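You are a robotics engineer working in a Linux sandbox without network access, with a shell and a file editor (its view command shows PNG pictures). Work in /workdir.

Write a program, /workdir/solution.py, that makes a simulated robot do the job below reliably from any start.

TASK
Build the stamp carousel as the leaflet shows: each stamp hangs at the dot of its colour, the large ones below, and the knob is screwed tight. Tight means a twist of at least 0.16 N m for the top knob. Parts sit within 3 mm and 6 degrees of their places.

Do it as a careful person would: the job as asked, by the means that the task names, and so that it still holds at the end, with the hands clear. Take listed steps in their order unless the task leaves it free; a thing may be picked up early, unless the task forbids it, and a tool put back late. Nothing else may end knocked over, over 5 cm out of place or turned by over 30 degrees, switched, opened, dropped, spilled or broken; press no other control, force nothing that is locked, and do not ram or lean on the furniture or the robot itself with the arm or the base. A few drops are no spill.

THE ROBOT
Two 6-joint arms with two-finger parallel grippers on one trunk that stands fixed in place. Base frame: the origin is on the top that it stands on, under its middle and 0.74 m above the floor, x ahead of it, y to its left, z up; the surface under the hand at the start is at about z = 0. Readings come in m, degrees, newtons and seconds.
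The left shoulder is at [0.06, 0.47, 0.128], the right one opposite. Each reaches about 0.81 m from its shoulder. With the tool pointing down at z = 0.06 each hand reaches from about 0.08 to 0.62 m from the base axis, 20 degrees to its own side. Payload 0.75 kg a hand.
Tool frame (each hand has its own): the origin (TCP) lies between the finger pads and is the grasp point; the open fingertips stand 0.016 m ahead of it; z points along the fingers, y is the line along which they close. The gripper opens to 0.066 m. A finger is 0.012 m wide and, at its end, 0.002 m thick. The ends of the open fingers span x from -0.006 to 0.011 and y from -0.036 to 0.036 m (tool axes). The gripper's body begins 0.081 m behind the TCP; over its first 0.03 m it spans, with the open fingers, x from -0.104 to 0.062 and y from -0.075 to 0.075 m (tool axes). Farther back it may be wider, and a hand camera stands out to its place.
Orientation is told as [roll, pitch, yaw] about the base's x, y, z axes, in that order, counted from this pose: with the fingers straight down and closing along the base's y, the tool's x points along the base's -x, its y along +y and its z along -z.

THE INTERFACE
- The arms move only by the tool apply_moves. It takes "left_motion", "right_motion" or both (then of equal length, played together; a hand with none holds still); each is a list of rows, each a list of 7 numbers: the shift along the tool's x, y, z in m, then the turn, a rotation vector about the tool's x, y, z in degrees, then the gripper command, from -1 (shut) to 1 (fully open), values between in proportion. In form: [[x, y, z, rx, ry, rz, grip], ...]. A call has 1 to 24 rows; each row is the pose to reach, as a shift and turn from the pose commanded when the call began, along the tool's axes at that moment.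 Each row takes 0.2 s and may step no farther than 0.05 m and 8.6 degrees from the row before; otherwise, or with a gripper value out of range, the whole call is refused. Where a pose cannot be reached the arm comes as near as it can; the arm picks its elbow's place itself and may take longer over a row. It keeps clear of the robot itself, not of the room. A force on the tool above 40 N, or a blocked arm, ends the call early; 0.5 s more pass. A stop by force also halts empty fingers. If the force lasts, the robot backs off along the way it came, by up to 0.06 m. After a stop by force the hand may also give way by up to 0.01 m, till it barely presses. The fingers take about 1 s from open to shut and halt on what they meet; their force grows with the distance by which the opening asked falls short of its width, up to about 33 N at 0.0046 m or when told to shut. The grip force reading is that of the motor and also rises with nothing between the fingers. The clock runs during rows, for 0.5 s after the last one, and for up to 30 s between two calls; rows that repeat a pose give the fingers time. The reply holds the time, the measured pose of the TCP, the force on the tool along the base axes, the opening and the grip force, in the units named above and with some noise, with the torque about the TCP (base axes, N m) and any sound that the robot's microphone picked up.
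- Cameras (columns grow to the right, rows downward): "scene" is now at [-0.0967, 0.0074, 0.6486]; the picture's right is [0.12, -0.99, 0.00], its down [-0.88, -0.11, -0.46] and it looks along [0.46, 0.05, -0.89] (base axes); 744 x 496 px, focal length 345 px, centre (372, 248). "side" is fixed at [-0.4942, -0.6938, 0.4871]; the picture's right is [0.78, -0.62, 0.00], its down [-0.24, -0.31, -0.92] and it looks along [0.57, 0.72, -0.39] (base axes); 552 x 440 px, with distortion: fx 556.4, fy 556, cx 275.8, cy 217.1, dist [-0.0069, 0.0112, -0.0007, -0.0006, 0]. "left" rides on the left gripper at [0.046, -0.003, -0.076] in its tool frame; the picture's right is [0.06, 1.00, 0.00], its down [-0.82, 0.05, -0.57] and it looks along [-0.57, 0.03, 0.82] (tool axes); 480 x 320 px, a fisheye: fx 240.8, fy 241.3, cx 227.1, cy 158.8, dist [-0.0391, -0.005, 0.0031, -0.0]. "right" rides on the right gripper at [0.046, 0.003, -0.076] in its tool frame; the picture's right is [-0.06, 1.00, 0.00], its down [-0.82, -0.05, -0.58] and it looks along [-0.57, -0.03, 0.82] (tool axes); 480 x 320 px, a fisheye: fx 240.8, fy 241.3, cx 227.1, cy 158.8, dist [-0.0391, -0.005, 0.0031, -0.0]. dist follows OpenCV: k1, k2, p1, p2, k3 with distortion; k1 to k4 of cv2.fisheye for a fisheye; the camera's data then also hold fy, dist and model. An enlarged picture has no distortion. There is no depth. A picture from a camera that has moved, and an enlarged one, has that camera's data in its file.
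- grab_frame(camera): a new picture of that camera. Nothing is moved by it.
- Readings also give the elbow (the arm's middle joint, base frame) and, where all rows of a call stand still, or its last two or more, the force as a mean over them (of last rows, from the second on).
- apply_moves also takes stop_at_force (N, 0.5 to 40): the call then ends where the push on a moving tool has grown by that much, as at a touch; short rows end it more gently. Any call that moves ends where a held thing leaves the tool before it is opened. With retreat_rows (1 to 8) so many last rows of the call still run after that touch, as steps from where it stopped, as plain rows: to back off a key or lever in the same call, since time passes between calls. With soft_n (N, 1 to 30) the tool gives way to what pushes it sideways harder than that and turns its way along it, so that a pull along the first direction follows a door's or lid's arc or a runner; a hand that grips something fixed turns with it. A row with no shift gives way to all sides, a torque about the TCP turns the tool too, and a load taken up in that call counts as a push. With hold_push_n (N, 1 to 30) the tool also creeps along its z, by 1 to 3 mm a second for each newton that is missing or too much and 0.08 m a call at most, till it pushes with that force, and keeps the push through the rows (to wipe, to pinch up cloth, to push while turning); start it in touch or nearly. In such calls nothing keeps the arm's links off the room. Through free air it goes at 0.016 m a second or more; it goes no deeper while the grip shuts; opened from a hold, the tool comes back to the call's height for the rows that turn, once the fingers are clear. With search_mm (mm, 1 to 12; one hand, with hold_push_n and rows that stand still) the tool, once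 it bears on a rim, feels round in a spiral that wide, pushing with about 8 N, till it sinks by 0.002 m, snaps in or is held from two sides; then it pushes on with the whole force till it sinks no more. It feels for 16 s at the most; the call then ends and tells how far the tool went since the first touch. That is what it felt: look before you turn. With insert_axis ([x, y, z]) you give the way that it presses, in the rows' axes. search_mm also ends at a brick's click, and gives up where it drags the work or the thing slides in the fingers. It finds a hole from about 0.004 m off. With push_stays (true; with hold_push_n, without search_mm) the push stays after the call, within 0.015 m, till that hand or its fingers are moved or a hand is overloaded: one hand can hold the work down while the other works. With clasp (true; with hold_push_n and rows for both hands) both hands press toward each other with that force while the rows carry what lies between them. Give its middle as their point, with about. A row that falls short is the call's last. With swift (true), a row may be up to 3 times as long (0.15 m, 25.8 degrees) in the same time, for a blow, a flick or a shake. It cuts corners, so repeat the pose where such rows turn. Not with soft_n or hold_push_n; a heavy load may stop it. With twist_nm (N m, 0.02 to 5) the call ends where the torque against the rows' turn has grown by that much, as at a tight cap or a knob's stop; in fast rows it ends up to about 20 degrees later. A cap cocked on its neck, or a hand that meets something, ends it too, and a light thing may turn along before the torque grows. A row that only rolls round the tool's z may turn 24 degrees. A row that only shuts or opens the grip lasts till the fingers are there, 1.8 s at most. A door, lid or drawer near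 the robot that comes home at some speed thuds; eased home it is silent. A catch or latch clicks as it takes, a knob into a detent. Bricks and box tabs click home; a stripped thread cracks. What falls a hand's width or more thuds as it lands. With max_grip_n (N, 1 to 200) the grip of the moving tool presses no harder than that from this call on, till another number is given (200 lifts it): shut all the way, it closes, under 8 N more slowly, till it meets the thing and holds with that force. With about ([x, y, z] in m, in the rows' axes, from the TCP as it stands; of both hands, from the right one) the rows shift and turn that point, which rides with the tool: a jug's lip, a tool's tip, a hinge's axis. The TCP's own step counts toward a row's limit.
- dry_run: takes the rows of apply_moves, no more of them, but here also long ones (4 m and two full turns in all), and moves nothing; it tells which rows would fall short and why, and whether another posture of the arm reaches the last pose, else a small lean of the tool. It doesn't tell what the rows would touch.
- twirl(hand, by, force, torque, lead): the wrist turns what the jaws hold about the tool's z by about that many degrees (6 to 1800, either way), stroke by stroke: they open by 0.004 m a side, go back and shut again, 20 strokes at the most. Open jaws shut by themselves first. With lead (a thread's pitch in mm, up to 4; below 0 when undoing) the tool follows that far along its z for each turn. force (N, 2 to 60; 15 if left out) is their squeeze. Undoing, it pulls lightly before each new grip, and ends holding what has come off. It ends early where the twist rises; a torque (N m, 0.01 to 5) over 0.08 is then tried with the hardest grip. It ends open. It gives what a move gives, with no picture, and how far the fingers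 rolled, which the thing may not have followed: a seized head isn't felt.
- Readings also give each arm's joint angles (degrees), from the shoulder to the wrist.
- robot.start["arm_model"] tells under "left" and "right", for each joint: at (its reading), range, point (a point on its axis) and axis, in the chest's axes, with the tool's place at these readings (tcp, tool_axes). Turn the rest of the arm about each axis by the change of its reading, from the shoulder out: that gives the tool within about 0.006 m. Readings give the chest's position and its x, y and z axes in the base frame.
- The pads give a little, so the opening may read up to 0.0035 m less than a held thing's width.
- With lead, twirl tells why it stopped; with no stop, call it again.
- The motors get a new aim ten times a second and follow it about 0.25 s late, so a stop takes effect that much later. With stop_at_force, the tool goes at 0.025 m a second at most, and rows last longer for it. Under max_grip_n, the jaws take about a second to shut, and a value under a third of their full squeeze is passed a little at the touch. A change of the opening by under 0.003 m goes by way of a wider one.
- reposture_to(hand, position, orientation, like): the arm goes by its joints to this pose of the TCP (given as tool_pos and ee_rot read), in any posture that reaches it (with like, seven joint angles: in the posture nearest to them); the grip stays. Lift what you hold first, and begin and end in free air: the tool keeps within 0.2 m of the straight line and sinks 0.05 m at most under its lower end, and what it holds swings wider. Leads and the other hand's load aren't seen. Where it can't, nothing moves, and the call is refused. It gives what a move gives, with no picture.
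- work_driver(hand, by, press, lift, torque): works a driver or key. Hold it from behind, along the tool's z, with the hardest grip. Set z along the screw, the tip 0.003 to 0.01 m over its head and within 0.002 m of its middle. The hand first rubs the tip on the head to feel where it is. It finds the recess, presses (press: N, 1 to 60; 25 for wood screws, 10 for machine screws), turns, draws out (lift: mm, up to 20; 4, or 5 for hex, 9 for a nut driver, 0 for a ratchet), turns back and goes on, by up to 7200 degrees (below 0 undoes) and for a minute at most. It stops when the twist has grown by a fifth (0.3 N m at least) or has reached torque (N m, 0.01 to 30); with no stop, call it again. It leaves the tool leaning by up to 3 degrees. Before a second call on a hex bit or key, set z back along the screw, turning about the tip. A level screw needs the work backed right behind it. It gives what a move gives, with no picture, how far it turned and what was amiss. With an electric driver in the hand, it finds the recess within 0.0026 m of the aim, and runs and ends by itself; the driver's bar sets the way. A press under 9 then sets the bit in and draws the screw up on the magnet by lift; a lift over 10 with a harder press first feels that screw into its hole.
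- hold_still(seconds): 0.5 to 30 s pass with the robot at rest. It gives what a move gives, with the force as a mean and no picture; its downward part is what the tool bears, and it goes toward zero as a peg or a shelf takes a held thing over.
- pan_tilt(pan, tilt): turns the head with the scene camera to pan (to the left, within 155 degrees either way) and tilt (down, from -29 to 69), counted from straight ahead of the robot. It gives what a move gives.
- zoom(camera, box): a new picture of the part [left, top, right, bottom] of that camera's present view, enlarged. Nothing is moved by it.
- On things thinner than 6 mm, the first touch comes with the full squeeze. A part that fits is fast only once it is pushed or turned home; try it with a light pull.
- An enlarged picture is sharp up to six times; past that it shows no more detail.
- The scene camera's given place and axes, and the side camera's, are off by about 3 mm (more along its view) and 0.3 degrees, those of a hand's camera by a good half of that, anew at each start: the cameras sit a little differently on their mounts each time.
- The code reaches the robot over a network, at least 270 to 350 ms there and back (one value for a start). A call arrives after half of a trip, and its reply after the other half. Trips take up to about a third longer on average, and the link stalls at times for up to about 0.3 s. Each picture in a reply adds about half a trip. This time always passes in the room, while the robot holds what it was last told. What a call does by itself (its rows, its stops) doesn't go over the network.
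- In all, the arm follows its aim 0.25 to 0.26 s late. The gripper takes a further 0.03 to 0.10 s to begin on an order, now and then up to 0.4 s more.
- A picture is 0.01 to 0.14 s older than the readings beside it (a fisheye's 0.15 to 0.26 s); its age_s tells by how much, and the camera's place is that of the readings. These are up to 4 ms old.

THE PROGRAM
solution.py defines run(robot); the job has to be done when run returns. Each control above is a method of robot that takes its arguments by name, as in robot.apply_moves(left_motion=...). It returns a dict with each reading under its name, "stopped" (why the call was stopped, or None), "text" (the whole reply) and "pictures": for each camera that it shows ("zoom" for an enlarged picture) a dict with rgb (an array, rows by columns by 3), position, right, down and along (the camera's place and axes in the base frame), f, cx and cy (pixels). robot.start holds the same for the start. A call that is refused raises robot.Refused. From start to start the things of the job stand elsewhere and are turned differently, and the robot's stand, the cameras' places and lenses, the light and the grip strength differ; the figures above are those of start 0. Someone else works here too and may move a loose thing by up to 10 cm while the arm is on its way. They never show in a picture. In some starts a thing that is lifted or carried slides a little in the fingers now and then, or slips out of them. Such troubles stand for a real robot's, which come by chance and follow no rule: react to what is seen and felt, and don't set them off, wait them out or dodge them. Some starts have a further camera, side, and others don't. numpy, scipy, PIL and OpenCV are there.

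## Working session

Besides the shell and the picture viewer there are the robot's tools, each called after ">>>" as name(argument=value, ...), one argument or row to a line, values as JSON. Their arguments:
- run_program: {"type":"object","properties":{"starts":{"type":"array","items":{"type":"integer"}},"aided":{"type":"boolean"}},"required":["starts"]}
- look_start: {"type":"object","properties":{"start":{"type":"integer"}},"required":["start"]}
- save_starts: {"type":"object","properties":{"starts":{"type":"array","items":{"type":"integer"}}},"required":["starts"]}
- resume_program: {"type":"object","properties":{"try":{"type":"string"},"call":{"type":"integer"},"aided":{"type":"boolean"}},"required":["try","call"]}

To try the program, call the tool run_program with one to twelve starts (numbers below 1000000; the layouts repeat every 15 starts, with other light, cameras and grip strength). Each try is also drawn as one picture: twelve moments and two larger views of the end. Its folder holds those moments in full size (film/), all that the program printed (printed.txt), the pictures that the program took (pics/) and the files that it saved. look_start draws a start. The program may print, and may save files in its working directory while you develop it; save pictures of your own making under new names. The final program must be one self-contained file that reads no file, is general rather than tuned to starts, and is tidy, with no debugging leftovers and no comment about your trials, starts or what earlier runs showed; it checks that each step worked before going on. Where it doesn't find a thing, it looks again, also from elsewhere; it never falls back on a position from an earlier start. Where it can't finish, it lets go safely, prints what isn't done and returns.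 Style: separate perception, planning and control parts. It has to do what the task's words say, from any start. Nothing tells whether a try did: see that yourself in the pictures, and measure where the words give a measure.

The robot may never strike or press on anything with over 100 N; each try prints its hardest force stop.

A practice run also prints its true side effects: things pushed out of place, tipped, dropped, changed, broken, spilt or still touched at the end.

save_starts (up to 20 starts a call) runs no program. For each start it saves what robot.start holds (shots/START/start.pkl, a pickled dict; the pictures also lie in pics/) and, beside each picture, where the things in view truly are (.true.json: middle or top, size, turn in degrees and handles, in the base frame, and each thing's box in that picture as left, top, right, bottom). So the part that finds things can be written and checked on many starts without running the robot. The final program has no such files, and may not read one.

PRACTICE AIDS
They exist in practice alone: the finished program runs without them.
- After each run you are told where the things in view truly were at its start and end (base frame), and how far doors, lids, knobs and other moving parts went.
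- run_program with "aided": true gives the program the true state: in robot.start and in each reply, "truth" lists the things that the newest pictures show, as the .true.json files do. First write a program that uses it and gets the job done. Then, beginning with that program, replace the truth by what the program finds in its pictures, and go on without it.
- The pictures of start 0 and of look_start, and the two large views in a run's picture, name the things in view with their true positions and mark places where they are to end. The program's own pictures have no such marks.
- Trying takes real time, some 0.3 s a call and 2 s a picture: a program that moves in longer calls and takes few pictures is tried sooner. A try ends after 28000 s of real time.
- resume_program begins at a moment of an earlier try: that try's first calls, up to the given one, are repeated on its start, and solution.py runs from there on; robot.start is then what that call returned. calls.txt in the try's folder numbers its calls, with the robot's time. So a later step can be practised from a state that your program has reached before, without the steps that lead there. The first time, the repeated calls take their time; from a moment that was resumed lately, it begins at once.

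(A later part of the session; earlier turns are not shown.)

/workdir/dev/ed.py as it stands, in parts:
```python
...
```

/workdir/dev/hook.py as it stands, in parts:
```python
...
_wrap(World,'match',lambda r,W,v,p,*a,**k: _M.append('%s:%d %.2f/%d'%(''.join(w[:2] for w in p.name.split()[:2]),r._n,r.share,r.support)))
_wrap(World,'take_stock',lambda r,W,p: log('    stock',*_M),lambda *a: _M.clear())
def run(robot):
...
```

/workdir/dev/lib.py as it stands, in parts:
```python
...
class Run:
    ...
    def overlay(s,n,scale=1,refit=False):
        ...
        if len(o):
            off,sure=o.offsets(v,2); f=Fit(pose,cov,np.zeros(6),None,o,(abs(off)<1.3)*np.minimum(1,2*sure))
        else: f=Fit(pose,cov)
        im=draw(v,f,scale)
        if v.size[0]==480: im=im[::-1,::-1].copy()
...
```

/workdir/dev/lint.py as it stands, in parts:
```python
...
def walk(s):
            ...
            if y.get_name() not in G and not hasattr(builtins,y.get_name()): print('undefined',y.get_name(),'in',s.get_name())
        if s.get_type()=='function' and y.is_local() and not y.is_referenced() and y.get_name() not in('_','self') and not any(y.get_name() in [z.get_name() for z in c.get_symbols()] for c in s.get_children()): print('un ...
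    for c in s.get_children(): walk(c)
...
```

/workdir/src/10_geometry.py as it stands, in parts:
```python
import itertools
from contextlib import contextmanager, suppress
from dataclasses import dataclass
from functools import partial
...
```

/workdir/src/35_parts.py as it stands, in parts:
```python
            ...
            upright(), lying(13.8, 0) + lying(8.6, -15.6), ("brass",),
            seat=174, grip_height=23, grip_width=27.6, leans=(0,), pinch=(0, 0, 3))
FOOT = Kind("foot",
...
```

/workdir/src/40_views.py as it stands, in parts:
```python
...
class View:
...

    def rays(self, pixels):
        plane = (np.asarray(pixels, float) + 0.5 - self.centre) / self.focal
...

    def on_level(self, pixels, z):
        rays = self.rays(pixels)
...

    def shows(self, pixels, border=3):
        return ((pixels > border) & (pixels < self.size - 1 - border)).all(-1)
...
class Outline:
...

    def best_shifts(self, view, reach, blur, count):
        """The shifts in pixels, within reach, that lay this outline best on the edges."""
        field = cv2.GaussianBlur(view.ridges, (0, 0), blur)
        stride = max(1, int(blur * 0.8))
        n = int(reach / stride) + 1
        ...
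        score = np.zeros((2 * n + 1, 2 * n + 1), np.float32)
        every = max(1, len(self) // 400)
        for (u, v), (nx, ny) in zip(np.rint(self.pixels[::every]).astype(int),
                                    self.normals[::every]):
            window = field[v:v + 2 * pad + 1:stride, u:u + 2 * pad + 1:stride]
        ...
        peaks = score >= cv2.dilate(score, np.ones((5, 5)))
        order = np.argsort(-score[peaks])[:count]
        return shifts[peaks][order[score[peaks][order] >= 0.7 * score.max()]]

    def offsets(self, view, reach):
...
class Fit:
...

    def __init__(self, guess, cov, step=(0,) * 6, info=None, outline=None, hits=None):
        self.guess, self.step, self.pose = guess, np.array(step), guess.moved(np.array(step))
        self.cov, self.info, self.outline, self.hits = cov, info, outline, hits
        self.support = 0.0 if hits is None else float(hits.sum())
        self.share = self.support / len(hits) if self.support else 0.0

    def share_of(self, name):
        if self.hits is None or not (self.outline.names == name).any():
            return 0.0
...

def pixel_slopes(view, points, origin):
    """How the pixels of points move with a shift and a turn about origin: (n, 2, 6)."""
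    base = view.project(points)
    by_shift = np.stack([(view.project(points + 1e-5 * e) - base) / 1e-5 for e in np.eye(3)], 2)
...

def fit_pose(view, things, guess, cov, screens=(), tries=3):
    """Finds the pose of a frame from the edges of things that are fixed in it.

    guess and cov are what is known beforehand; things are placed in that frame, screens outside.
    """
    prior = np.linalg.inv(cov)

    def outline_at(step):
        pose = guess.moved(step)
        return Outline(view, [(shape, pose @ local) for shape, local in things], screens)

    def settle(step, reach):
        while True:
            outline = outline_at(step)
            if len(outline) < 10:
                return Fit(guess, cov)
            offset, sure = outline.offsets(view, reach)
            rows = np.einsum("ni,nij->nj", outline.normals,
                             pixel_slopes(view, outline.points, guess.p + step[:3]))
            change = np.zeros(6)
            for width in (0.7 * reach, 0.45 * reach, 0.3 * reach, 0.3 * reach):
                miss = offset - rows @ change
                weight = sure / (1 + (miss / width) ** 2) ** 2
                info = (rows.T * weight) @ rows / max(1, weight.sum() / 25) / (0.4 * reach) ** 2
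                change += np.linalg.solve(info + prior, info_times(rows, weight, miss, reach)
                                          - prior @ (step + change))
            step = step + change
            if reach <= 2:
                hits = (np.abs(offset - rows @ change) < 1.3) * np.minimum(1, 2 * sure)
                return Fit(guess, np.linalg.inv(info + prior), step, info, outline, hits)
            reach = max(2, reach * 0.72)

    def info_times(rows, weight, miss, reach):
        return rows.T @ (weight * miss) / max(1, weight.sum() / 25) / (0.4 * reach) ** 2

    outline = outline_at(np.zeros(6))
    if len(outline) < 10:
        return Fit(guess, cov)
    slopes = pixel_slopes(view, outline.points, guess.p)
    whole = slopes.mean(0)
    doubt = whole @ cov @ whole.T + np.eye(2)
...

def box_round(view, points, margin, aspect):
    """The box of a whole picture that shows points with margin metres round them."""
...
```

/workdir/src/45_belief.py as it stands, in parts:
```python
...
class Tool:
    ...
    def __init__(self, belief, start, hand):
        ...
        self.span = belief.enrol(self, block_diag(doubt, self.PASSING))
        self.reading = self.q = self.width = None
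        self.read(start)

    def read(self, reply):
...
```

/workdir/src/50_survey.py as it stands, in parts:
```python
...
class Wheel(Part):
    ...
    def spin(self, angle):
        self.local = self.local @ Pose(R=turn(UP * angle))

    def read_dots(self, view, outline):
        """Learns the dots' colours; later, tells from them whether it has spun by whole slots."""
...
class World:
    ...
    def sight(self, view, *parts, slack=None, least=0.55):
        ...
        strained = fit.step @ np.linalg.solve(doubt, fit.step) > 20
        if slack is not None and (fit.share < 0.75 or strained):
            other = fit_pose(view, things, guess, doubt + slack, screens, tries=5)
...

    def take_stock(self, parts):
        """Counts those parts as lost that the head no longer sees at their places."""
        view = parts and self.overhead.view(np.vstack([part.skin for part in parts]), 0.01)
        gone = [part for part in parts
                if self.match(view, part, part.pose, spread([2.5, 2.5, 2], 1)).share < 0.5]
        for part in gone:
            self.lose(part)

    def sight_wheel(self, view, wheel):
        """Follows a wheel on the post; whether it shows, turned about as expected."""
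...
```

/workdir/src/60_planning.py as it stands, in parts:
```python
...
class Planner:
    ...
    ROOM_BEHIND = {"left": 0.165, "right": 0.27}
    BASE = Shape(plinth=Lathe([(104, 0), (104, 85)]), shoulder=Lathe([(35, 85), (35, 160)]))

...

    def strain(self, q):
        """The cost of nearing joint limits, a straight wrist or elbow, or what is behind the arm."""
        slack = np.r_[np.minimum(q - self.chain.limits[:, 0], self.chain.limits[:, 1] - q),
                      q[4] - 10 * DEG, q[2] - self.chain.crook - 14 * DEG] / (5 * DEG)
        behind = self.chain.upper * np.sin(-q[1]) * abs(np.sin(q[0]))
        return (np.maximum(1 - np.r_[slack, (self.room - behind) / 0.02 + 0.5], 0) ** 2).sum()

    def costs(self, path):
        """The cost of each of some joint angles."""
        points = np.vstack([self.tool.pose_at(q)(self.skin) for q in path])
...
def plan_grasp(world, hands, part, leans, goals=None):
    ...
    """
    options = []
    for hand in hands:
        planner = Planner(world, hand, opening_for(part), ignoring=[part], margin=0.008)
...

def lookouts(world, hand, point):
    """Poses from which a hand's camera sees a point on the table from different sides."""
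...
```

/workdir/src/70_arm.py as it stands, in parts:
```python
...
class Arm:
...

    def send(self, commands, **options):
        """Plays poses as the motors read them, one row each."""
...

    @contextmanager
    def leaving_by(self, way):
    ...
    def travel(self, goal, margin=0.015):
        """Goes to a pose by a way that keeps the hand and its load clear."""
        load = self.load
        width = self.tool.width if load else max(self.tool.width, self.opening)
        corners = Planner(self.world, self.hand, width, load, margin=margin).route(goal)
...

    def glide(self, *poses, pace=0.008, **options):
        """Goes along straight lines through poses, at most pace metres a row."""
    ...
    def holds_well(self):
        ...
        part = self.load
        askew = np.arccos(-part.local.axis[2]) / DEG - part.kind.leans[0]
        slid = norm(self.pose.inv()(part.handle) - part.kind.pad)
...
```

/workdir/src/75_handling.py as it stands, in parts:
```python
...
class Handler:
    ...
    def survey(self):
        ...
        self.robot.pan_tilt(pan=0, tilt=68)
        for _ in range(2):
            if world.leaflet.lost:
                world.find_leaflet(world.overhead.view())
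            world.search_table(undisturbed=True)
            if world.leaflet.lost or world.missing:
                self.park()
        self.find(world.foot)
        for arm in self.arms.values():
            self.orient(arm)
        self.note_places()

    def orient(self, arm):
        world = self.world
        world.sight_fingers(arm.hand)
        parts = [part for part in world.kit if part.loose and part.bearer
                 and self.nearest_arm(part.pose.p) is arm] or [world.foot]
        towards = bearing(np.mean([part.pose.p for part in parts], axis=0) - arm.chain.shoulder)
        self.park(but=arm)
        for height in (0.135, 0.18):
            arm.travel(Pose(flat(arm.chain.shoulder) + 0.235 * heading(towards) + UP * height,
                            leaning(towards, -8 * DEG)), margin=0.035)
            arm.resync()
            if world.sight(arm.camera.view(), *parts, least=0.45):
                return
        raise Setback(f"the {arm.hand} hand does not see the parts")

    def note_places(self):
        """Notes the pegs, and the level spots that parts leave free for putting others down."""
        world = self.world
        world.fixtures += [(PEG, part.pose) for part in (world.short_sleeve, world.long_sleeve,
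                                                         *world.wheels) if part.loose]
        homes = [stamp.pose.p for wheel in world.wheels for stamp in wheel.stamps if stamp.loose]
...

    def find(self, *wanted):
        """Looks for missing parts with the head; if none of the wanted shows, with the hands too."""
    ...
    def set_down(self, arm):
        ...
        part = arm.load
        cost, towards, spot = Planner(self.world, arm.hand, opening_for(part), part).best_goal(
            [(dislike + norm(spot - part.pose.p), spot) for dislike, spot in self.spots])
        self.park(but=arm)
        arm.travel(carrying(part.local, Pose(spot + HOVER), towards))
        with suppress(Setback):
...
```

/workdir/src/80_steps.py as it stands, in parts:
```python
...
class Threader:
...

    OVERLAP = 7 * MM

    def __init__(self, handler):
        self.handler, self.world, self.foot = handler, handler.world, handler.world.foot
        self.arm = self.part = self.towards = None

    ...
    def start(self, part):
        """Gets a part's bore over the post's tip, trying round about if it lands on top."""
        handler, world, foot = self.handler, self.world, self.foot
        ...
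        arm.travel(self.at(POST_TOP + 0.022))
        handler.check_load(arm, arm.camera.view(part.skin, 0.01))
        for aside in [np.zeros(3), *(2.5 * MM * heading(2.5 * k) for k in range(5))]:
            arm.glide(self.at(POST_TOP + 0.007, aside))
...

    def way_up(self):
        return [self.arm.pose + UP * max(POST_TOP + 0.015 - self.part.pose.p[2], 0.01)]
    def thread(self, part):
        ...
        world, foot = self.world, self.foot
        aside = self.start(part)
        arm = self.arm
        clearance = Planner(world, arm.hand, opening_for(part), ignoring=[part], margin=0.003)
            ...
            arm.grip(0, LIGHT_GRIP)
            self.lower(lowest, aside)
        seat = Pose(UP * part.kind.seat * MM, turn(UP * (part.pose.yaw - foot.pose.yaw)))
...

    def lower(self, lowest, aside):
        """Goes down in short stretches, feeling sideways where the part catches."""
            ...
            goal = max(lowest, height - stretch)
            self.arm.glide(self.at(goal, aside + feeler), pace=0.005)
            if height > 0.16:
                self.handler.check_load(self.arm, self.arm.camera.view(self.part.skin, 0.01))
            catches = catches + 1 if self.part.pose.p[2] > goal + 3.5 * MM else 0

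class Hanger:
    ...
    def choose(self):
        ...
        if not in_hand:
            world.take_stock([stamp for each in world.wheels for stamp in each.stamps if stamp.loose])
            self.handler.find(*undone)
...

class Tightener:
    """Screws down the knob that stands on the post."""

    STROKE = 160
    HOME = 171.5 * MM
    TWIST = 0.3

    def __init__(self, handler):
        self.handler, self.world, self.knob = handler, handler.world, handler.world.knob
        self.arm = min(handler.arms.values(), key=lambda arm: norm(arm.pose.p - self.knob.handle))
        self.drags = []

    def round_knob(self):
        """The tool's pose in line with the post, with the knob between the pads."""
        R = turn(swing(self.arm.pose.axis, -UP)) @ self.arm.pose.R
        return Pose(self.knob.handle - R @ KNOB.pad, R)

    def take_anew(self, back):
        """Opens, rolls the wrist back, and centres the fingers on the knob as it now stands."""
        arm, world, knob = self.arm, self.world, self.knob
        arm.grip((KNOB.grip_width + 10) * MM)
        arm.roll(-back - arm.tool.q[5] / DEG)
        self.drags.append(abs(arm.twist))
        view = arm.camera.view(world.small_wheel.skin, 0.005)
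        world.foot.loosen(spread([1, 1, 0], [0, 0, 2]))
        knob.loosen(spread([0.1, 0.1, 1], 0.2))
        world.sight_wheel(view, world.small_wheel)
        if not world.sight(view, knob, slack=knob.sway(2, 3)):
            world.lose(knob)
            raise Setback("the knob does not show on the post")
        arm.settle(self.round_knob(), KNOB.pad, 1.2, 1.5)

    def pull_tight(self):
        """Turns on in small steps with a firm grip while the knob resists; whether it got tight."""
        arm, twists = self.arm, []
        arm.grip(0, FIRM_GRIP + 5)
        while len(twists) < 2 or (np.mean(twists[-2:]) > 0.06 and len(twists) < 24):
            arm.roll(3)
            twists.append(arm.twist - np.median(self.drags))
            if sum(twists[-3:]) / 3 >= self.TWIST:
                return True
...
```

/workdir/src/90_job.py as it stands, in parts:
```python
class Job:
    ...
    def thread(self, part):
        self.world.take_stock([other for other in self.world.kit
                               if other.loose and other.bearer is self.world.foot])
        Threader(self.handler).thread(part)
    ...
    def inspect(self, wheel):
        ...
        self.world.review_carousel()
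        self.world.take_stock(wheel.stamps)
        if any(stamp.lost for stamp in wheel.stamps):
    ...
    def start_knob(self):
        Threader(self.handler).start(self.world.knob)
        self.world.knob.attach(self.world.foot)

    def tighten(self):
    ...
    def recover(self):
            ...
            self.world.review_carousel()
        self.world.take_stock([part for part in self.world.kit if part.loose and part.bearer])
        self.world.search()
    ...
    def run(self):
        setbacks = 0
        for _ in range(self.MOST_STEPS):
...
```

View /workdir/pics/a.png

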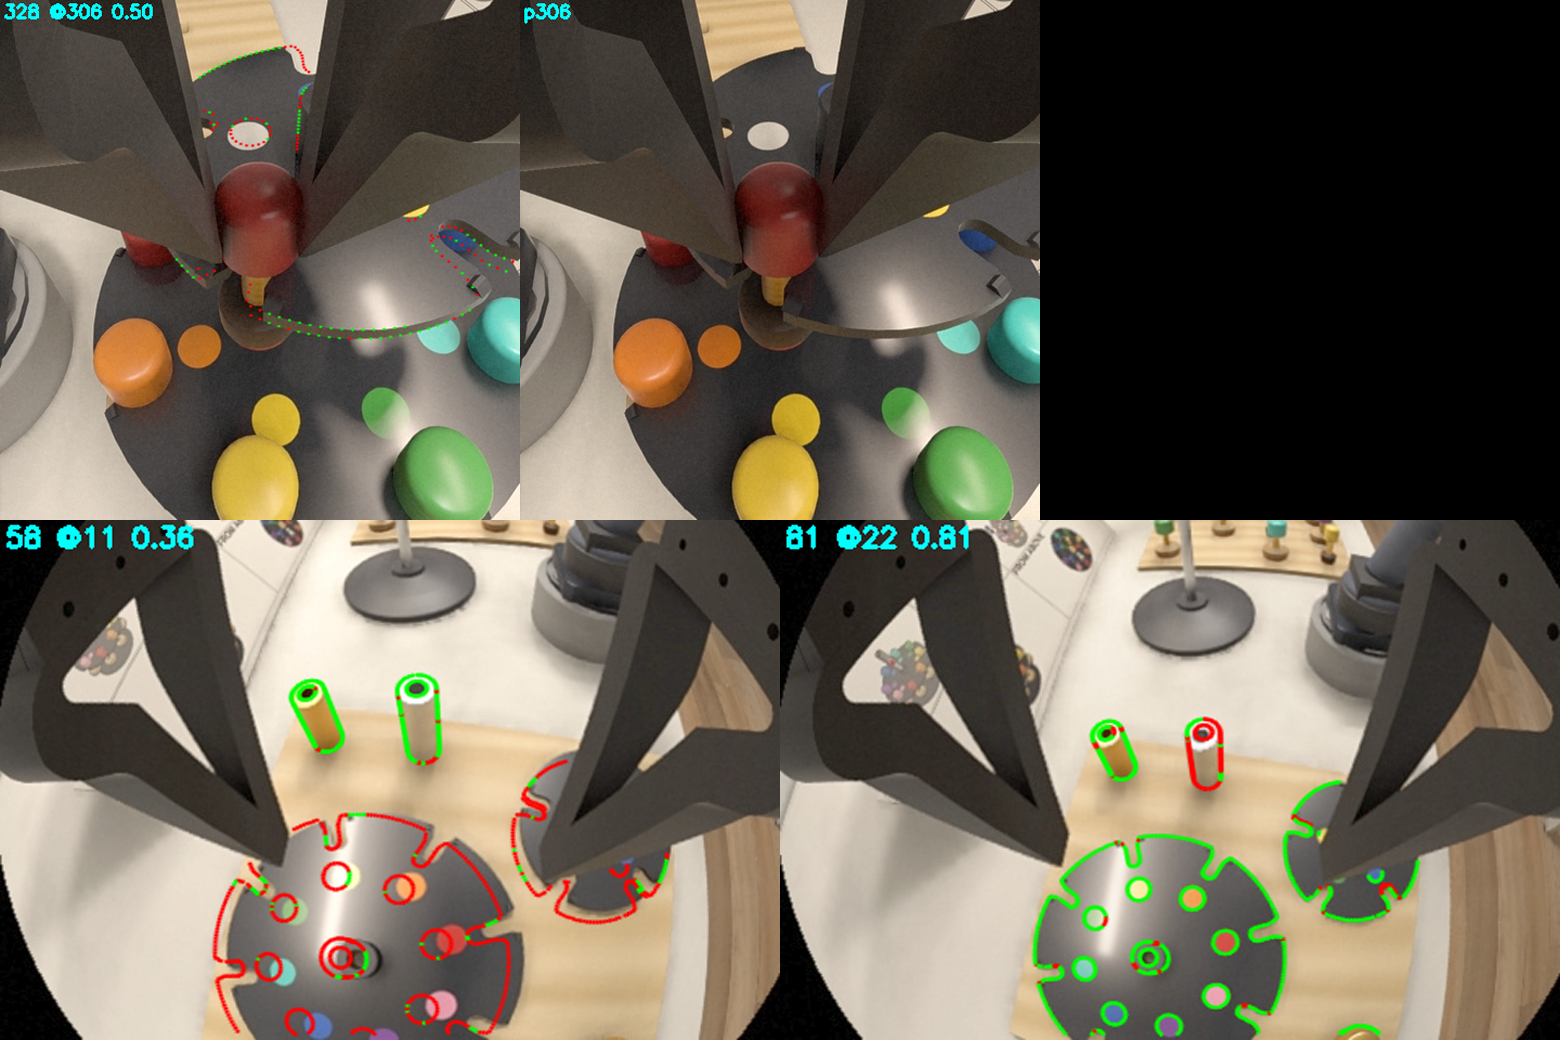

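```bash
cd /workdir/dev && grep -h "stock" ../runs/015_start9/log.txt | cut -c1-260 | sed -n '3,5p;10,12p;14,19p'; cat > t3.py <<'EOF'
from lib import *
r=Run('015_start2')
for c in (397,398,411):
    name,kw,rep=r.calls[c]
    b=Belief(); t=Tool(b,r.start,'left'); t.read(rep)
    S=t.reading(hand_shape(t.width).skin)-flat(t.chain.shoulder)
    print(c,t.q/DEG,rep['left_tool_pos'],rep['stopped'])
    for z in np.arange(.04,.3,.02):
        m=(S[:,2]>=z)&(S[:,2]<z+.02)
        if m.any(): print('  z %.2f r %.3f'%(z,norm(S[m,:2],axis=1).min()),end='')
    print()
print(r.calls[397][2]['text'][-700:])
EOF
python3 t3.py
```

```text
[79 132s]     stock rela:96 0.88/157 orla:97 0.81/138 yela:98 0.91/177 grla:99 0.92/166 tela:100 0.89/141 blla:101 0.89/174 pula:102 0.87/139 pila:103 0.87/164 whsm:104 0.88/136 resm:105 0.95/127 yesm:106 0.89/110 grsm:107 0.98/159 blsm:108 0.93/137
[94 156s]     stock rela:116 0.88/156 yela:117 0.91/177 grla:118 0.00/0 tela:119 0.88/139 blla:120 0.91/178 pula:121 0.84/135 pila:122 0.93/174 whsm:123 0.89/137 resm:124 0.93/125 yesm:125 0.79/98 grsm:126 0.98/158 blsm:127 0.88/129
[114 189s]     stock yela:137 0.92/179 grla:138 0.00/0 tela:139 0.89/141 blla:140 0.92/180 pula:141 0.84/134 pila:142 0.91/171 whsm:143 0.89/137 resm:144 0.95/127 yesm:145 0.79/98 grsm:146 0.98/158 blsm:147 0.88/130
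[208 350s]     stock yela:224 0.87/167 whsm:225 0.89/136 resm:226 0.92/123 yesm:227 0.81/99 grsm:228 0.93/150 blsm:229 0.92/136
[227 384s]     stock rela:254 0.98/121 orla:255 0.99/121 yela:256 0.98/110 grla:257 0.98/82 tela:258 0.99/83 blla:259 0.98/82 pula:260 0.98/82 pila:261 0.96/110
[228 384s]     stock losl:262 0.93/158 kn:263 0.97/103 smwh:264 0.94/420
[287 472s]     stock whsm:293 0.84/130 resm:294 0.96/129 yesm:295 0.92/114 grsm:296 0.91/148 blsm:297 0.95/141
[303 497s]     stock whsm:305 0.87/134 yesm:306 0.92/114 grsm:307 0.91/147 blsm:308 0.92/136
[318 523s]     stock yesm:316 0.92/114 grsm:317 0.92/149 blsm:318 0.95/140
[335 551s]     stock yesm:326 0.92/113 grsm:327 0.93/150
[351 578s]     stock yesm:335 0.89/110
[370 609s]     stock whsm:374 0.90/63 resm:375 0.96/110 yesm:376 0.94/93 grsm:377 0.99/67 blsm:378 0.97/66
397 [-78.43 -29.46 148.49 -22.03  77.66 137.99] [0.0118, 0.3417, 0.0942] None
  z 0.06 r 0.121  z 0.08 r 0.111  z 0.10 r 0.104  z 0.12 r 0.093  z 0.14 r 0.076  z 0.16 r 0.062  z 0.18 r 0.064  z 0.20 r 0.070  z 0.22 r 0.105  z 0.24 r 0.106  z 0.26 r 0.107  z 0.28 r 0.119
398 [-78.26 -29.63 148.51 -21.97  77.73 138.08] [0.0123, 0.3418, 0.0945] None
  z 0.06 r 0.120  z 0.08 r 0.110  z 0.10 r 0.103  z 0.12 r 0.093  z 0.14 r 0.076  z 0.16 r 0.062  z 0.18 r 0.064  z 0.20 r 0.070  z 0.22 r 0.104  z 0.24 r 0.106  z 0.26 r 0.107  z 0.28 r 0.119
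411 [-98.01 -43.47 150.31 -18.97  88.72 131.11] [-0.0143, 0.4064, 0.1179] None
  z 0.08 r 0.072  z 0.10 r 0.063  z 0.12 r 0.058  z 0.14 r 0.048  z 0.16 r 0.042  z 0.18 r 0.023  z 0.20 r 0.023  z 0.22 r 0.024  z 0.24 r 0.065  z 0.26 r 0.066  z 0.28 r 0.071
, -29.5, 0.0, 148.4, 21.9, 77.8, -138.1]
left_elbow: [0.0412, 0.564, 0.4179]
left hand out of reach, approached as far as the arm can: row 3 (row 3: the arm would meet the robot's body; short by 0.024 m and 0.0 degrees)
right_tool_pos: [0.2877, -0.3602, 0.1802]
right_ee_rot: [1.2, -2.0, 25.8]
right_wrist_force: [1.1, 0.3, 0.7]
right_ft_torque: [0.03, 0.0, 0.02]
right_width: 0.0317
right_grasp_force: 0.1
right_joint angles: [24.8, -20.6, 0.0, 120.2, 1.3, 78.5, -1.4]
right_elbow: [0.015, -0.4908, 0.4301]
left joints allow a turn about the tool's z of: [30.0, 0.0]
chest position: [0.0002, 0.0001, 0.1281]
chest axes: [[1.0, 0.0, 0.0], [0.0, 1.0, 0.0], [0.0, 0.0, 1.0]]
head pan, tilt: [0.0, 68.1]
```

```bash
cd /workdir/dev && cp -r ../src ../old/src3 && cat > p1.py <<'EOF'
from ed import *
f='src/40_views.py'
cut(f,'    def on_level(','    def shows(','')
cut(f,'    def rays(','    def shows(','')
cut(f,'\n    def share_of(','\n\ndef pixel_slopes','')
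sub(f,'''        """The shifts in pixels, within reach, that lay this outline best on the edges."""
        field = cv2.GaussianBlur(view.ridges, (0, 0), blur)
''','''        """(score, shift in pixels) for the shifts that lay this outline best on a field of edges."""
''')
sub(f,'def best_shifts(self, view, reach, blur, count):','def best_shifts(self, field, reach, blur, count):')
sub(f,'''        every = max(1, len(self) // 400)
        for (u, v), (nx, ny) in zip(np.rint(self.pixels[::every]).astype(int),
                                    self.normals[::every]):''','''        chosen = np.linspace(0, len(self) - 1, min(len(self), 300)).astype(int)
        for (u, v), (nx, ny) in zip(np.rint(self.pixels[chosen]).astype(int), self.normals[chosen]):''')
sub(f,'''        order = np.argsort(-score[peaks])[:count]
        return shifts[peaks][order[score[peaks][order] >= 0.7 * score.max()]]
''','''        return [(score[peaks][k], shifts[peaks][k]) for k in np.argsort(-score[peaks])[:count]]
''')
cut(f,'def fit_pose(','def box_round','''def fit_pose(view, things, guess, cov, screens=(), tries=3):
    """Finds the pose of a frame from the edges of things that are fixed in it.

    guess and cov are what is known beforehand; things are placed in that frame, screens outside.
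    """
    prior = np.linalg.inv(cov)

    def outline_at(step):
        pose = guess.moved(step)
        return Outline(view, [(shape, pose @ local) for shape, local in things], screens)

    def refine(step, reach):
        while len(outline := outline_at(step)) >= 10:
            offset, sure = outline.offsets(view, reach)
            rows = np.einsum("ni,nij->nj", outline.normals,
                             pixel_slopes(view, outline.points, guess.p + step[:3]))
            change = np.zeros(6)
            for width in (0.7 * reach, 0.45 * reach, 0.3 * reach, 0.3 * reach):
                miss = offset - rows @ change
                weight = sure / (1 + (miss / width) ** 2) ** 2
                weighted = rows.T * weight / max(1, weight.sum() / 25) / (0.4 * reach) ** 2
                info = weighted @ rows
                change += np.linalg.solve(info + prior, weighted @ miss - prior @ (step + change))
            step = step + change
            if reach <= 2:
                hits = (np.abs(offset - rows @ change) < 1.3) * np.minimum(1, 2 * sure)
                return Fit(guess, np.linalg.inv(info + prior), outline, step, info, hits)
            reach = max(2, reach * 0.72)
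        return Fit(guess, cov, outline)

    outline = outline_at(np.zeros(6))
    if len(outline) < 10:
        return Fit(guess, cov, outline)

    # The doubt splits into a shift of the whole outline and warps of it. All shifts are tried,
    # at several amounts of the largest warp.
    slopes = pixel_slopes(view, outline.points, guess.p)
    whole = slopes.mean(0)
    doubt = whole @ cov @ whole.T + np.eye(2)
    gain = cov @ whole.T @ np.linalg.inv(doubt)
    root = np.linalg.cholesky(cov - gain @ whole @ cov)
    rows = np.einsum("ni,nij->nj", outline.normals, slopes)
    _, warps, ways = np.linalg.svd(rows @ root / np.sqrt(len(rows)), full_matrices=False)
    count = min(int(warps[0] / 2), 6)
    warp = norm([warps[0] / (count + 1), *warps[1:]])
    reach, blur = min(3 * np.sqrt(norm(doubt, 2)), 160), np.clip(0.7 * warp, 1.5, 4)
    field = cv2.GaussianBlur(view.ridges, (0, 0), blur)
    starts = []
    for k in range(-count, count + 1):
        step = root @ ways[0] * 2.5 * k / (count + 0.5)
        starts += [(score * (1 - step @ prior @ step / 100), step + gain @ shift)
                   for score, shift in outline_at(step).best_shifts(field, reach, blur, tries)]
    starts.sort(key=lambda start: -start[0])
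    fits = [refine(step, np.clip(3 * warp, 5, 16)) for score, step in starts[:tries + count // 2]
            if score >= 0.7 * starts[0][0]]
    return max(fits, key=lambda fit: fit.support / (1 + fit.step @ prior @ fit.step / 100))


''')
sub(f,'def __init__(self, guess, cov, step=(0,) * 6, info=None, outline=None, hits=None):','def __init__(self, guess, cov, outline, step=(0,) * 6, info=None, hits=()):')
sub(f,'self.support = 0.0 if hits is None else float(hits.sum())','self.support = float(np.sum(hits))')
sub('dev/lib.py',"f=Fit(pose,cov,np.zeros(6),None,o,(abs(off)<1.3)*np.minimum(1,2*sure))","f=Fit(pose,cov,o,np.zeros(6),None,(abs(off)<1.3)*np.minimum(1,2*sure))")
sub('dev/lib.py',"f=Fit(pose,cov)\n","f=Fit(pose,cov,o)\n")
EOF
python3 p1.py; grep -n "rays(\|\.hits" ../src/*.py; cat > t4.py <<'EOF'
from lib import *
import time
for name in sys.argv[1:]:
    r=Run(name); T=0; n=0
    for k,e in r.fits.items():
        i,vp,things,guess,cov,screens,pose,share,a,kw=_un(e)
        if kw.get('tries')==1 and k%6: continue
        v=View(r.pic(i)); v.pose=vp; v.ridges
        t=time.process_time(); f=fit_pose(v,things,guess,cov,screens,*a,**kw); T+=time.process_time()-t; n+=1
        d=pose.step_to(f.pose)
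        if (abs(f.share-share)>.07 or norm(d[:3])>1.5e-3) and max(share,f.share)>.5: print(name,k,e[2][0][0].get('n'),'%.2f -> %.2f'%(share,f.share),d[:3]*1e3,d[3:]/DEG)
    print(name,n,T)
EOF
python3 t4.py 015_start2 015_start0
```

```text
../src/40_views.py:151:        self.cov, self.info, self.outline, self.hits = cov, info, outline, hitsTraceback (most recent call last):
  File "/workdir/dev/t4.py", line 6, in <module>
    i,vp,things,guess,cov,screens,pose,share,a,kw=_un(e)
                                                  ^^^
NameError: name '_un' is not defined. Did you mean: 'run'?
```

```bash
cd /workdir/dev && sed -i 's/^from lib import \*/from lib import *\nfrom lib import _un/' t4.py && python3 - <<'EOF'
from ed import *
sub('src/40_views.py','self.cov, self.info, self.outline, self.hits = cov, info, outline, hits','self.cov, self.info, self.outline = cov, info, outline')
EOF
(python3 t4.py 015_start2 > /tmp/a.txt 2>&1 &) ; python3 t4.py 015_start0; sleep 5; cat /tmp/a.txt
```

```text
015_start0 112 LARGE_WHEEL 0.61 -> 0.76 [-0.47 -0.45  1.01] [-0.17  0.38 -0.91]
015_start0 114 LARGE_WHEEL 0.53 -> 0.87 [-0.41 -0.7   0.63] [ 0.3  -0.08  0.09]
015_start0 246 LARGE_WHEEL 0.37 -> 0.66 [-0.03  0.07  0.02] [-0.25  0.03  6.24]
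015_start0 319 SMALL_WHEEL 0.58 -> 0.87 [ 0.14 -0.8   1.2 ] [-0.54 -0.12  2.5 ]
015_start0 377 KNOB 0.67 -> 0.97 [-0.    0.47  1.07] [ 1.03 -1.5  -0.01]
015_start0 397 FOOT 0.82 -> 0.00 [-0.46 -0.55  0.35] [ 0.26 -0.2  -0.  ]
015_start0 287 18.15203988499998
015_start2 58 SHORT_SLEEVE 0.35 -> 0.78 [-4.57 -3.98  0.69] [-0.59  0.03  2.93]
015_start2 59 SHORT_SLEEVE 0.30 -> 0.80 [-4.58 -3.81  1.37] [-0.54  0.12  2.78]
015_start2 80 SHORT_SLEEVE 0.34 -> 0.79 [-4.61 -4.73  0.23] [-0.64  0.02  3.13]
015_start2 133 LARGE_STAMP 0.86 -> 0.77 [ 0.27 -0.7  -0.1 ] [-1.03 -0.39  0.01]
015_start2 264 LARGE_WHEEL 0.34 -> 0.55 [-0.22 -0.06 -0.01] [ 0.01 -0.29 -5.21]
015_start2 329 SMALL_WHEEL 0.52 -> 0.92 [ 0.08 -0.5   0.91] [-0.36 -0.53  3.07]
015_start2 334 15.202011325999997
```

```bash
cd /workdir && grep -rh "fall short" runs/*/printed.txt runs/*/log.txt 2>/dev/null | cut -c1-330 | sort | uniq | head -8; grep -n "dry_run" dev/e*.py | head -3
```

```text
[2 5s] 0.105 -10 ["right hand would fall short: row 1, 2 (row 1: the arm would meet the robot's body; short by 0.012 m and 2.0 degrees; no clear posture reaches the last", "right hand would fall short: row 1, 2 (row 1: the arm would meet the robot's body; short by 0.018 m and 6.0 degrees; no clear posture reaches the last", "rig
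[2 5s] 0.105 -20 ["right hand would fall short: row 1, 2 (row 1: the arm would meet the robot's body; short by 0.011 m and 2.0 degrees; no clear posture reaches the last", "right hand would fall short: row 1, 2 (row 1: the arm would meet the robot's body; short by 0.019 m and 7.0 degrees; no clear posture reaches the last", "rig
[2 5s] 0.105 0 ["right hand would fall short: row 1, 2 (row 1: the arm would meet the robot's body; short by 0.014 m and 1.0 degrees; no clear posture reaches the last", "right hand would fall short: row 1, 2 (row 1: the arm would meet the robot's body; short by 0.019 m and 6.0 degrees; no clear posture reaches the last", "right
[2 5s] 0.105 10 ["right hand would fall short: row 1, 2 (row 1: the arm would meet the robot's body; short by 0.013 m and 2.0 degrees; no clear posture reaches the last", "right hand would fall short: row 1, 2 (row 1: the arm would meet the robot's body; short by 0.021 m and 7.0 degrees; no clear posture reaches the last", "righ
[2 5s] 0.12 -10 ['every row is in reach', "right hand would fall short: row 1, 2 (row 1: the arm would meet the robot's body; short by 0.011 m and 4.0 degrees; no clear posture reaches the last", "right hand would fall short: row 1, 2 (row 1: the arm would meet the robot's body; short by 0.013 m and 9.0 degrees; no clear posture
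[2 5s] 0.12 -20 ["right hand would fall short: row 2 (row 2: the arm would meet the robot's body; short by 0.013 m and 0.0 degrees; another posture of the arm reaches t", "right hand would fall short: row 1, 2 (row 1: the arm would meet the robot's body; short by 0.01 m and 5.0 degrees; no clear posture reaches the last ", "righ
[2 5s] 0.12 0 ["right hand would fall short: row 2 (row 2: the arm would meet the robot's body; short by 0.027 m and 0.0 degrees; no clear posture reaches the last po", "right hand would fall short: row 1, 2 (row 1: the arm would meet the robot's body; short by 0.011 m and 4.0 degrees; no clear posture reaches the last", "right 
[2 5s] 0.12 10 ["right hand would fall short: row 2 (row 2: the arm would meet the robot's body; short by 0.034 m and 0.0 degrees; no clear posture reaches the last po", "right hand would fall short: row 1, 2 (row 1: the arm would meet the robot's body; short by 0.01 m and 4.0 degrees; no clear posture reaches the last ", "right
dev/e6.py:12:        t=robot._r.dry_run(right_motion=rows)['text']; m=re.search(r'row (\d+)',t)
```

```bash
cd /workdir/dev && cat > p2.py <<'EOF'
from ed import *
sub('src/10_geometry.py','import itertools\n','import itertools\nimport re\n')
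sub('src/35_parts.py','leans=(0,), pinch','leans=(0, 12, 20), pinch')
sub('src/45_belief.py','''        self.reading = self.q = self.width = None
''','''        self.reading = self.q = self.width = None
        self.barred = []
''')
f='src/50_survey.py'
cut(f,'    def take_stock(','    def sight_wheel','''    def unseen(self, parts):
        """Those parts that the head should see at their places, and does not."""
        view = parts and self.overhead.view(np.vstack([part.skin for part in parts]), 0.01)
        fits = [self.match(view, part, part.pose, spread([2.5, 2.5, 2], 1)) for part in parts]
        return [part for part, fit in zip(parts, fits) if len(fit.outline) > 35 and fit.share < 0.6]

''')
sub(f,'(fit.share < 0.75 or strained)','(fit.share < 0.85 or strained)')
sub(f,'''        self.local = self.local @ Pose(R=turn(UP * angle))
''','''        self.local = self.local @ Pose(R=turn(UP * angle))
        self.loosen(spread(0, [0, 0, 2 * bool(angle)]))
''')
f='src/60_planning.py'
sub(f,'shoulder=Lathe([(35, 85), (35, 160)])','shoulder=Lathe([(50, 85), (50, 170)])')
cut(f,'    def strain(','    def costs','''    def strain(self, q):
        """The cost of nearing joint limits, a straight joint, the room behind or a barred posture."""
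        slack = np.r_[np.minimum(q - self.chain.limits[:, 0], self.chain.limits[:, 1] - q),
                      q[4] - 10 * DEG, q[2] - self.chain.crook - 14 * DEG,
                      [norm(q - barred) - 2.5 * DEG for barred in self.tool.barred]] / (5 * DEG)
        behind = self.chain.upper * np.sin(-q[1]) * abs(np.sin(q[0]))
        return (np.maximum(1 - np.r_[slack, (self.room - behind) / 0.02 + 0.5], 0) ** 2).sum()

''')
cut(f,'    options = []\n','def lookouts','''    options, onward, others = [], {}, list(world.tools.values())
    for hand in hands:
        planner = Planner(world, hand, opening_for(part), ignoring=[part, *others], margin=0.008)
        options += [(dislike + planner.cost(pose, pose + HOVER), hand, pose)
                    for dislike, pose in grasps(part, planner.facing(part.handle), leans)]
    best, least = None, UNFIT
    for cost, hand, pose in sorted(options, key=lambda option: option[0]):
        grasp = pose.inv() @ part.pose
        hold = (hand, *grasp.p.round(3))
        if cost < least and goals and hold not in onward:
            planner = Planner(world, hand, opening_for(part), part, grasp, others)
            onward[hold] = planner.best_goal(goals)[0]
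        if cost + onward.get(hold, 0) < least:
            best, least = (hand, pose), cost + onward.get(hold, 0)
    return best


''')
f='src/70_arm.py'
cut(f,'    def send(','    @contextmanager','''    def rows(self, commands):
        """The argument that gives the robot poses as the motors read them, one row each."""
        grip = float(np.clip(2 * self.opening / OPEN_WIDTH - 1, -1, 1))
        steps = [self.command.inv() @ pose for pose in commands]
        return {f"{self.hand}_motion": [[*s.p.tolist(), *(rotvec(s.R) / DEG).tolist(), grip]
                                        for s in steps]}

    def hindrance(self, reply, commands):
        """What a reply tells of a row that failed, if any; that row's posture is then barred."""
        failed = re.search(r"(?:stopped in |\\()row (\\d+)(?:: .*short by| \\().*", reply["text"])
        if failed:
            self.tool.barred.append(self.chain.joints(commands[:int(failed[1])][-1]))
        return reply.get("stopped") or (failed and f"the {self.hand} arm falls short {failed[0]}")

    def send(self, commands, **options):
        """Plays poses, and raises a setback if the move is cut short or the load is lost."""
        for batch in itertools.batched(commands, 24):
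            reply = self.robot.apply_moves(**self.rows(batch), **options)
            self.tool.read(reply)
            self.command = batch[-1]
            self.twist = -np.dot(reply[f"{self.hand}_ft_torque"], self.tool.reading.axis)
            trouble = self.hindrance(reply, batch)
            if trouble or norm(self.command.p - self.tool.reading.p) > 0.04:
                trouble = trouble or f"the {self.hand} arm has not followed"
                self.command, self.in_step = self.chain.pose(self.upheld(self.tool.q)), False
            if (part := self.load) and not self.feels(part):
                trouble = f"the {part.name} slipped out of the {self.hand} hand"
                self.world.lose(part)
                self.opening = opening_for(part)
            if trouble:
                self.tool.read(self.robot.apply_moves(**self.rows([self.command])))
                raise Setback(trouble)

''')
cut(f,'        load = self.load\n        width','    def glide','''        width = self.tool.width if self.load else max(self.tool.width, self.opening)
        for _ in range(5):
            corners = Planner(self.world, self.hand, width, self.load, margin=margin).route(goal)
            path = [q for a, b in itertools.pairwise([self.tool.q, *corners])
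                    if abs(b - a).max() > 1e-6
                    for q in joint_steps(self.chain, a, b, 0.025, 7 * DEG)]
            if not path or self.can_follow(path):
                return self.follow(path)
        raise Setback(f"the {self.hand} arm finds no way")

    def can_follow(self, path):
        poses = [self.chain.pose(self.upheld(q)) for q in path[::-(len(path) // 24 + 1)][::-1]]
        return not self.hindrance(self.robot.dry_run(**self.rows(poses)), poses)

''')
cut(f,'        askew = np.arccos(-part.local','\n\n','''        askew = min(norm(part.local.axis - leaning(0, lean * DEG)[2]) for lean in part.kind.leans)
        slid = norm(self.pose.inv()(part.handle) - part.kind.pad)
        return isinstance(part, Wheel) or (askew < 12 * DEG and slid < 7 * MM)''')
f='src/75_handling.py'
sub(f,'''    def find(self, *wanted):''','''    def take_stock(self, parts):
        """Counts those parts as lost that are no longer at their places."""
        if self.world.unseen(parts):
            self.park()
            for part in self.world.unseen(parts):
                self.world.lose(part)

    def find(self, *wanted):''')
sub(f,'''        cost, towards, spot = Planner(self.world, arm.hand, opening_for(part), part).best_goal(
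            [(dislike + norm(spot - part.pose.p), spot) for dislike, spot in self.spots])
        self.park(but=arm)
''','''        self.park(but=arm)
        _, towards, spot = Planner(self.world, arm.hand, opening_for(part), part).best_goal(
            [(dislike + norm(spot - part.pose.p), spot) for dislike, spot in self.spots])
''')
f='src/80_steps.py'
sub(f,'            world.take_stock([stamp for each in world.wheels for stamp in each.stamps if stamp.loose])','            self.handler.take_stock([s for each in world.wheels for s in each.stamps if s.loose])')
cut(f,'        for aside in [np.zeros(3)','    def way_up','''        for _ in range(2):
            arm.glide(self.at(POST_TOP + 0.007))
            for _ in range(2):
                self.look()
                arm.settle(self.at(POST_TOP + 0.006), part.local.p, 1.0, 2, tries=2)
            with arm.leaving_by(self.way_up):
                if self.feel_in():
                    return
            arm.glide(*self.way_up())
        raise Setback(f"the {part.name} does not go over the post")

    def feel_in(self):
        """Comes down on the tip and rubs round in a spiral till the part sinks; whether it did."""
        spiral = [(0.8 + 0.11 * a) * MM * heading(a) for a in np.arange(27) * 40 * DEG]
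        for asides in [[np.zeros(3)], *itertools.batched(spiral, 3)]:
            self.arm.glide(*(self.at(POST_TOP - self.OVERLAP, a) for a in asides), pace=0.003)
            self.aside = np.mean(asides, axis=0)
            if self.started:
                self.check_load()
                break
        return self.started

    @property
    def started(self):
        bottom = self.foot.pose.inv()(self.part.pose.p)
        return bottom[2] < POST_TOP - 4 * MM and norm(bottom[:2]) < 5 * MM

    def check_load(self):
        self.handler.check_load(self.arm, self.arm.camera.view(self.part.skin, 0.01))

''')
sub(f,'''        handler.check_load(arm, arm.camera.view(part.skin, 0.01))
        for _ in range(2):''','''        self.check_load()
        for _ in range(2):''')
sub(f,'''                self.handler.check_load(self.arm, self.arm.camera.view(self.part.skin, 0.01))
            catches''','''                self.check_load()
            catches''')
sub(f,'OVERLAP = 7 * MM','OVERLAP = 7.5 * MM')
sub(f,"post's tip, trying round about if it lands on top.","post's tip.")
sub(f,'self.arm = self.part = self.towards = None','self.arm = self.part = self.towards = self.aside = None')
sub(f,'        aside = self.start(part)\n','        self.start(part)\n')
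sub(f,'self.lower(lowest, aside)','self.lower(lowest)')
sub(f,'def lower(self, lowest, aside)','def lower(self, lowest)')
sub(f,'self.at(goal, aside + feeler)','self.at(goal, self.aside + feeler)')
sub(f,'''    def lower(self''','''    def stand_knob(self):
        """Leaves the knob standing on the start of its thread."""
        knob = self.world.knob
        self.start(knob)
        knob.place(self.foot, Pose(UP * KNOB.seat * MM), spread([0.4, 0.4, 1.5], [1, 1, 0]))
        self.arm.grip(opening_for(knob))
        self.arm.glide(self.arm.pose + HOVER)

    def lower(self''')
cut(f,'class Tightener',None,'''class Tightener:
    """Screws down the knob that stands on the post."""

    STROKE = 160
    HOME = 171.2 * MM
    TWIST = 0.3

    def __init__(self, handler):
        self.handler, self.world, self.knob = handler, handler.world, handler.world.knob
        self.arm = handler.nearest_arm(self.knob.handle)
        self.drags = []

    def round_knob(self, R):
        """The tool's pose, with axes near R, that is in line with the post and about the knob."""
        R = turn(swing(R[:, 2], -UP)) @ R
        return Pose(self.knob.handle - R @ KNOB.pad, R)

    def look(self):
        """Sees the knob, against the small wheel; how high it stands on the post."""
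        world, knob = self.world, self.knob
        view = self.arm.camera.view(world.small_wheel.skin, 0.005)
        world.foot.loosen(spread([1, 1, 0], [0, 0, 2]))
        knob.loosen(spread([0.1, 0.1, 1], 0.2))
        world.sight_wheel(view, world.small_wheel)
        if not world.sight(view, knob, slack=knob.sway(2, 3)):
            world.lose(knob)
            raise Setback("the knob does not show on the post")
        return knob.local.p[2]

    def pull_tight(self):
        """Turns on in small steps with a firm grip while the knob resists; whether it got tight."""
        arm, twists = self.arm, []
        arm.grip(0, FIRM_GRIP + 5)
        while len(twists) < 2 or (np.mean(twists[-2:]) > 0.06 and len(twists) < 24):
            arm.roll(3)
            twists.append(arm.twist - np.median(self.drags))
            if sum(twists[-3:]) / 3 >= self.TWIST:
                return True
        return False

    def run_down(self):
        """Turns the knob in a grip light enough to slip at the end, then pulls it tight."""
        arm, heights = self.arm, []
        for stroke in range(1, 25):
            stalled = stroke % 6 == 0 and heights[-1] > max(heights[-5] - 0.7 * MM, self.HOME)
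            if not stalled:
                arm.grip((KNOB.grip_width + 10) * MM)
            arm.roll(-self.STROKE / 2 - arm.tool.q[5] / DEG)
            self.drags.append(abs(arm.twist))
            heights.append(self.look())
            arm.settle(self.round_knob(arm.pose.R), KNOB.pad, 1.2, 1.5)
            if heights[-1] < self.HOME and self.pull_tight():
                return
            arm.grip(0, LIGHT_GRIP)
            arm.roll(self.STROKE / 2 - arm.tool.q[5] / DEG)
        raise Setback("the knob does not get tight")

    def tighten(self):
        arm, knob = self.arm, self.knob
        axes = leaning(bearing(knob.handle - arm.chain.shoulder), 0)
        self.handler.park(but=arm)
        arm.opening = opening_for(knob)
        arm.travel(self.round_knob(axes) + HOVER)
        self.look()
        try:
            arm.glide(self.round_knob(axes))
            self.run_down()
        finally:
            arm.grip(opening_for(knob))
            arm.glide(arm.pose + HOVER)


''')
f='src/90_job.py'
sub(f,'''        self.world.take_stock([other for other in self.world.kit
                               if other.loose''','''        self.handler.take_stock([other for other in self.world.kit
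                                 if other.loose''')
sub(f,'self.world.take_stock(wheel.stamps)','self.handler.take_stock(wheel.stamps)')
sub(f,'self.world.take_stock([part for','self.handler.take_stock([part for')
sub(f,'''        Threader(self.handler).start(self.world.knob)
        self.world.knob.attach(self.world.foot)
''','''        Threader(self.handler).stand_knob()
''')
cut(f,'            what, how = next(self.steps_left(), (None','                setbacks = 0\n            except','''            if setbacks >= self.PATIENCE or not any(self.steps_left()):
                break
            try:
                if setbacks:
                    self.recover()
                _, step = next(self.steps_left())
                step()
''')
sub('dev/hook.py',"_wrap(World,'take_stock'","_wrap(World,'unseen'")
EOF
python3 p2.py; sed -i "s/if s.get_type()=='function' and y.is_local()/if 0 and y.is_local()/" lint.py; python3 lint.py; cat >> lib.py <<'EOF'
def state(run,call):
    import io,zlib
    class U(pickle.Unpickler):
        def persistent_load(s,x): return None if x=='robot' else eval(x)
    r=run if isinstance(run,Run) else Run(run)
    e=[e for e in r.other if e[0]=='state' and e[1]==call][0]
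    j=U(io.BytesIO(zlib.decompress(e[2]))).load()
    for t in j.world.tools.values(): t.__dict__.setdefault('barred',[])
    return j
EOF
cat > t5.py <<'EOF'
from lib import *
import time
for n,c in (('015_start0',375),('015_start2',389),('015_start9',370)):
    j=state(n,c); w=j.world; t=time.time()
    h,p=plan_grasp(w,['left','right'],w.knob,KNOB.leans,[(0,w.foot.pose(UP*(POST_TOP+.008)))])
    print(n,h,180-p.tilt/DEG,w.tools[h].joints(p)/DEG,time.time()-t)
    t=time.time(); h,p=plan_grasp(w,['left','right'],w.knob,(*KNOB.leans,25,45,-25),j.handler.spots)
    print(n,h,180-p.tilt/DEG,w.tools[h].joints(p)/DEG,time.time()-t)
for t in ["right hand would fall short: row 1, 2 (row 1: the arm would meet the robot's body; short by 0.012 m and 2.0 degrees; no clear posture reaches the last","a\nleft hand out of reach, approached as far as the arm can: row 4 (row 4: joint 6 at its end (1 is at the shoulder); short by 0.012 m and 3.0 degrees)\nb","stopped in row 10 (left hand): the force on the tool passed","every row is in reach"]:
    print(re.search(r"(?:stopped in |\()row (\d+)(?:: .*short by| \().*", t))
EOF
python3 t5.py
```

```text
unused globals set()
attrs not defined ['Refused', 'T', 'all', 'any', 'append', 'apply_moves', 'as_euler', 'as_matrix', 'as_rotvec', 'astype', 'cholesky', 'dry_run', 'from_euler', 'from_matrix', 'fromkeys', 'get', 'grab_frame', 'index', 'items', 'join', 'max', 'mean', 'min', 'norm', 'pan_tilt', 'pop', 'reposture_to', 'reshape', 'round', 'solve', 'sort', 'stop', 'sum', 'svd', 'tolist', 'values', 'zoom']
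defs unused []
long [(430, 101), (455, 101), (661, 101), (971, 101), (976, 102), (1086, 103), (1353, 102), (1556, 101), (1763, 101), (1823, 103), (1967, 102), (2243, 105)]
015_start0 left 0.0030538515449904935 [-109.19  -24.78  154.53   -0.67   50.4     1.35] 1.2749693393707275
015_start0 left 20.00292959756962 [-122.39  -10.91  145.95   11.04   62.79 -153.85] 11.883697748184204
015_start2 left 20.008575294849777 [-90.65 -14.13 148.62 -19.52  60.46 143.86] 1.7571513652801514
015_start2 left 20.008575294849777 [-90.65 -14.13 148.62 -19.52  60.46 143.86] 12.538626194000244
015_start9 left 11.996472042318175 [-121.95  -19.27  151.48   13.95   52.73 -109.79] 1.3199083805084229
015_start9 left 19.99647170208692 [-130.03  -15.98  150.75   21.82   56.21 -122.95] 9.598260641098022
<re.Match object; span=(38, 150), match="(row 1: the arm would meet the robot's body; shor>
<re.Match object; span=(66, 150), match='(row 4: joint 6 at its end (1 is at the shoulder)>
<re.Match object; span=(0, 59), match='stopped in row 10 (left hand): the force on the t>
None
```

```bash
cd /workdir && ./mk; cat > dev/sum.sh <<'EOF'
#!/bin/bash
cd /workdir/runs; for r in $1*; do echo "#### $r $(tail -1 $r/log.txt | cut -c1-40)"; grep -E "SETBACK|LOSE|>>|UNSEEN|REFUSED|Traceback|-- (set_down|look_c|spot_f)" $r/log.txt | grep -v -E "UNSEEN (foot|.* scene)" | cut -c1-${2:-170} | head -${3:-14}; done
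EOF
chmod +x dev/sum.sh
```

```text
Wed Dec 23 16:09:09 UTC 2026
```

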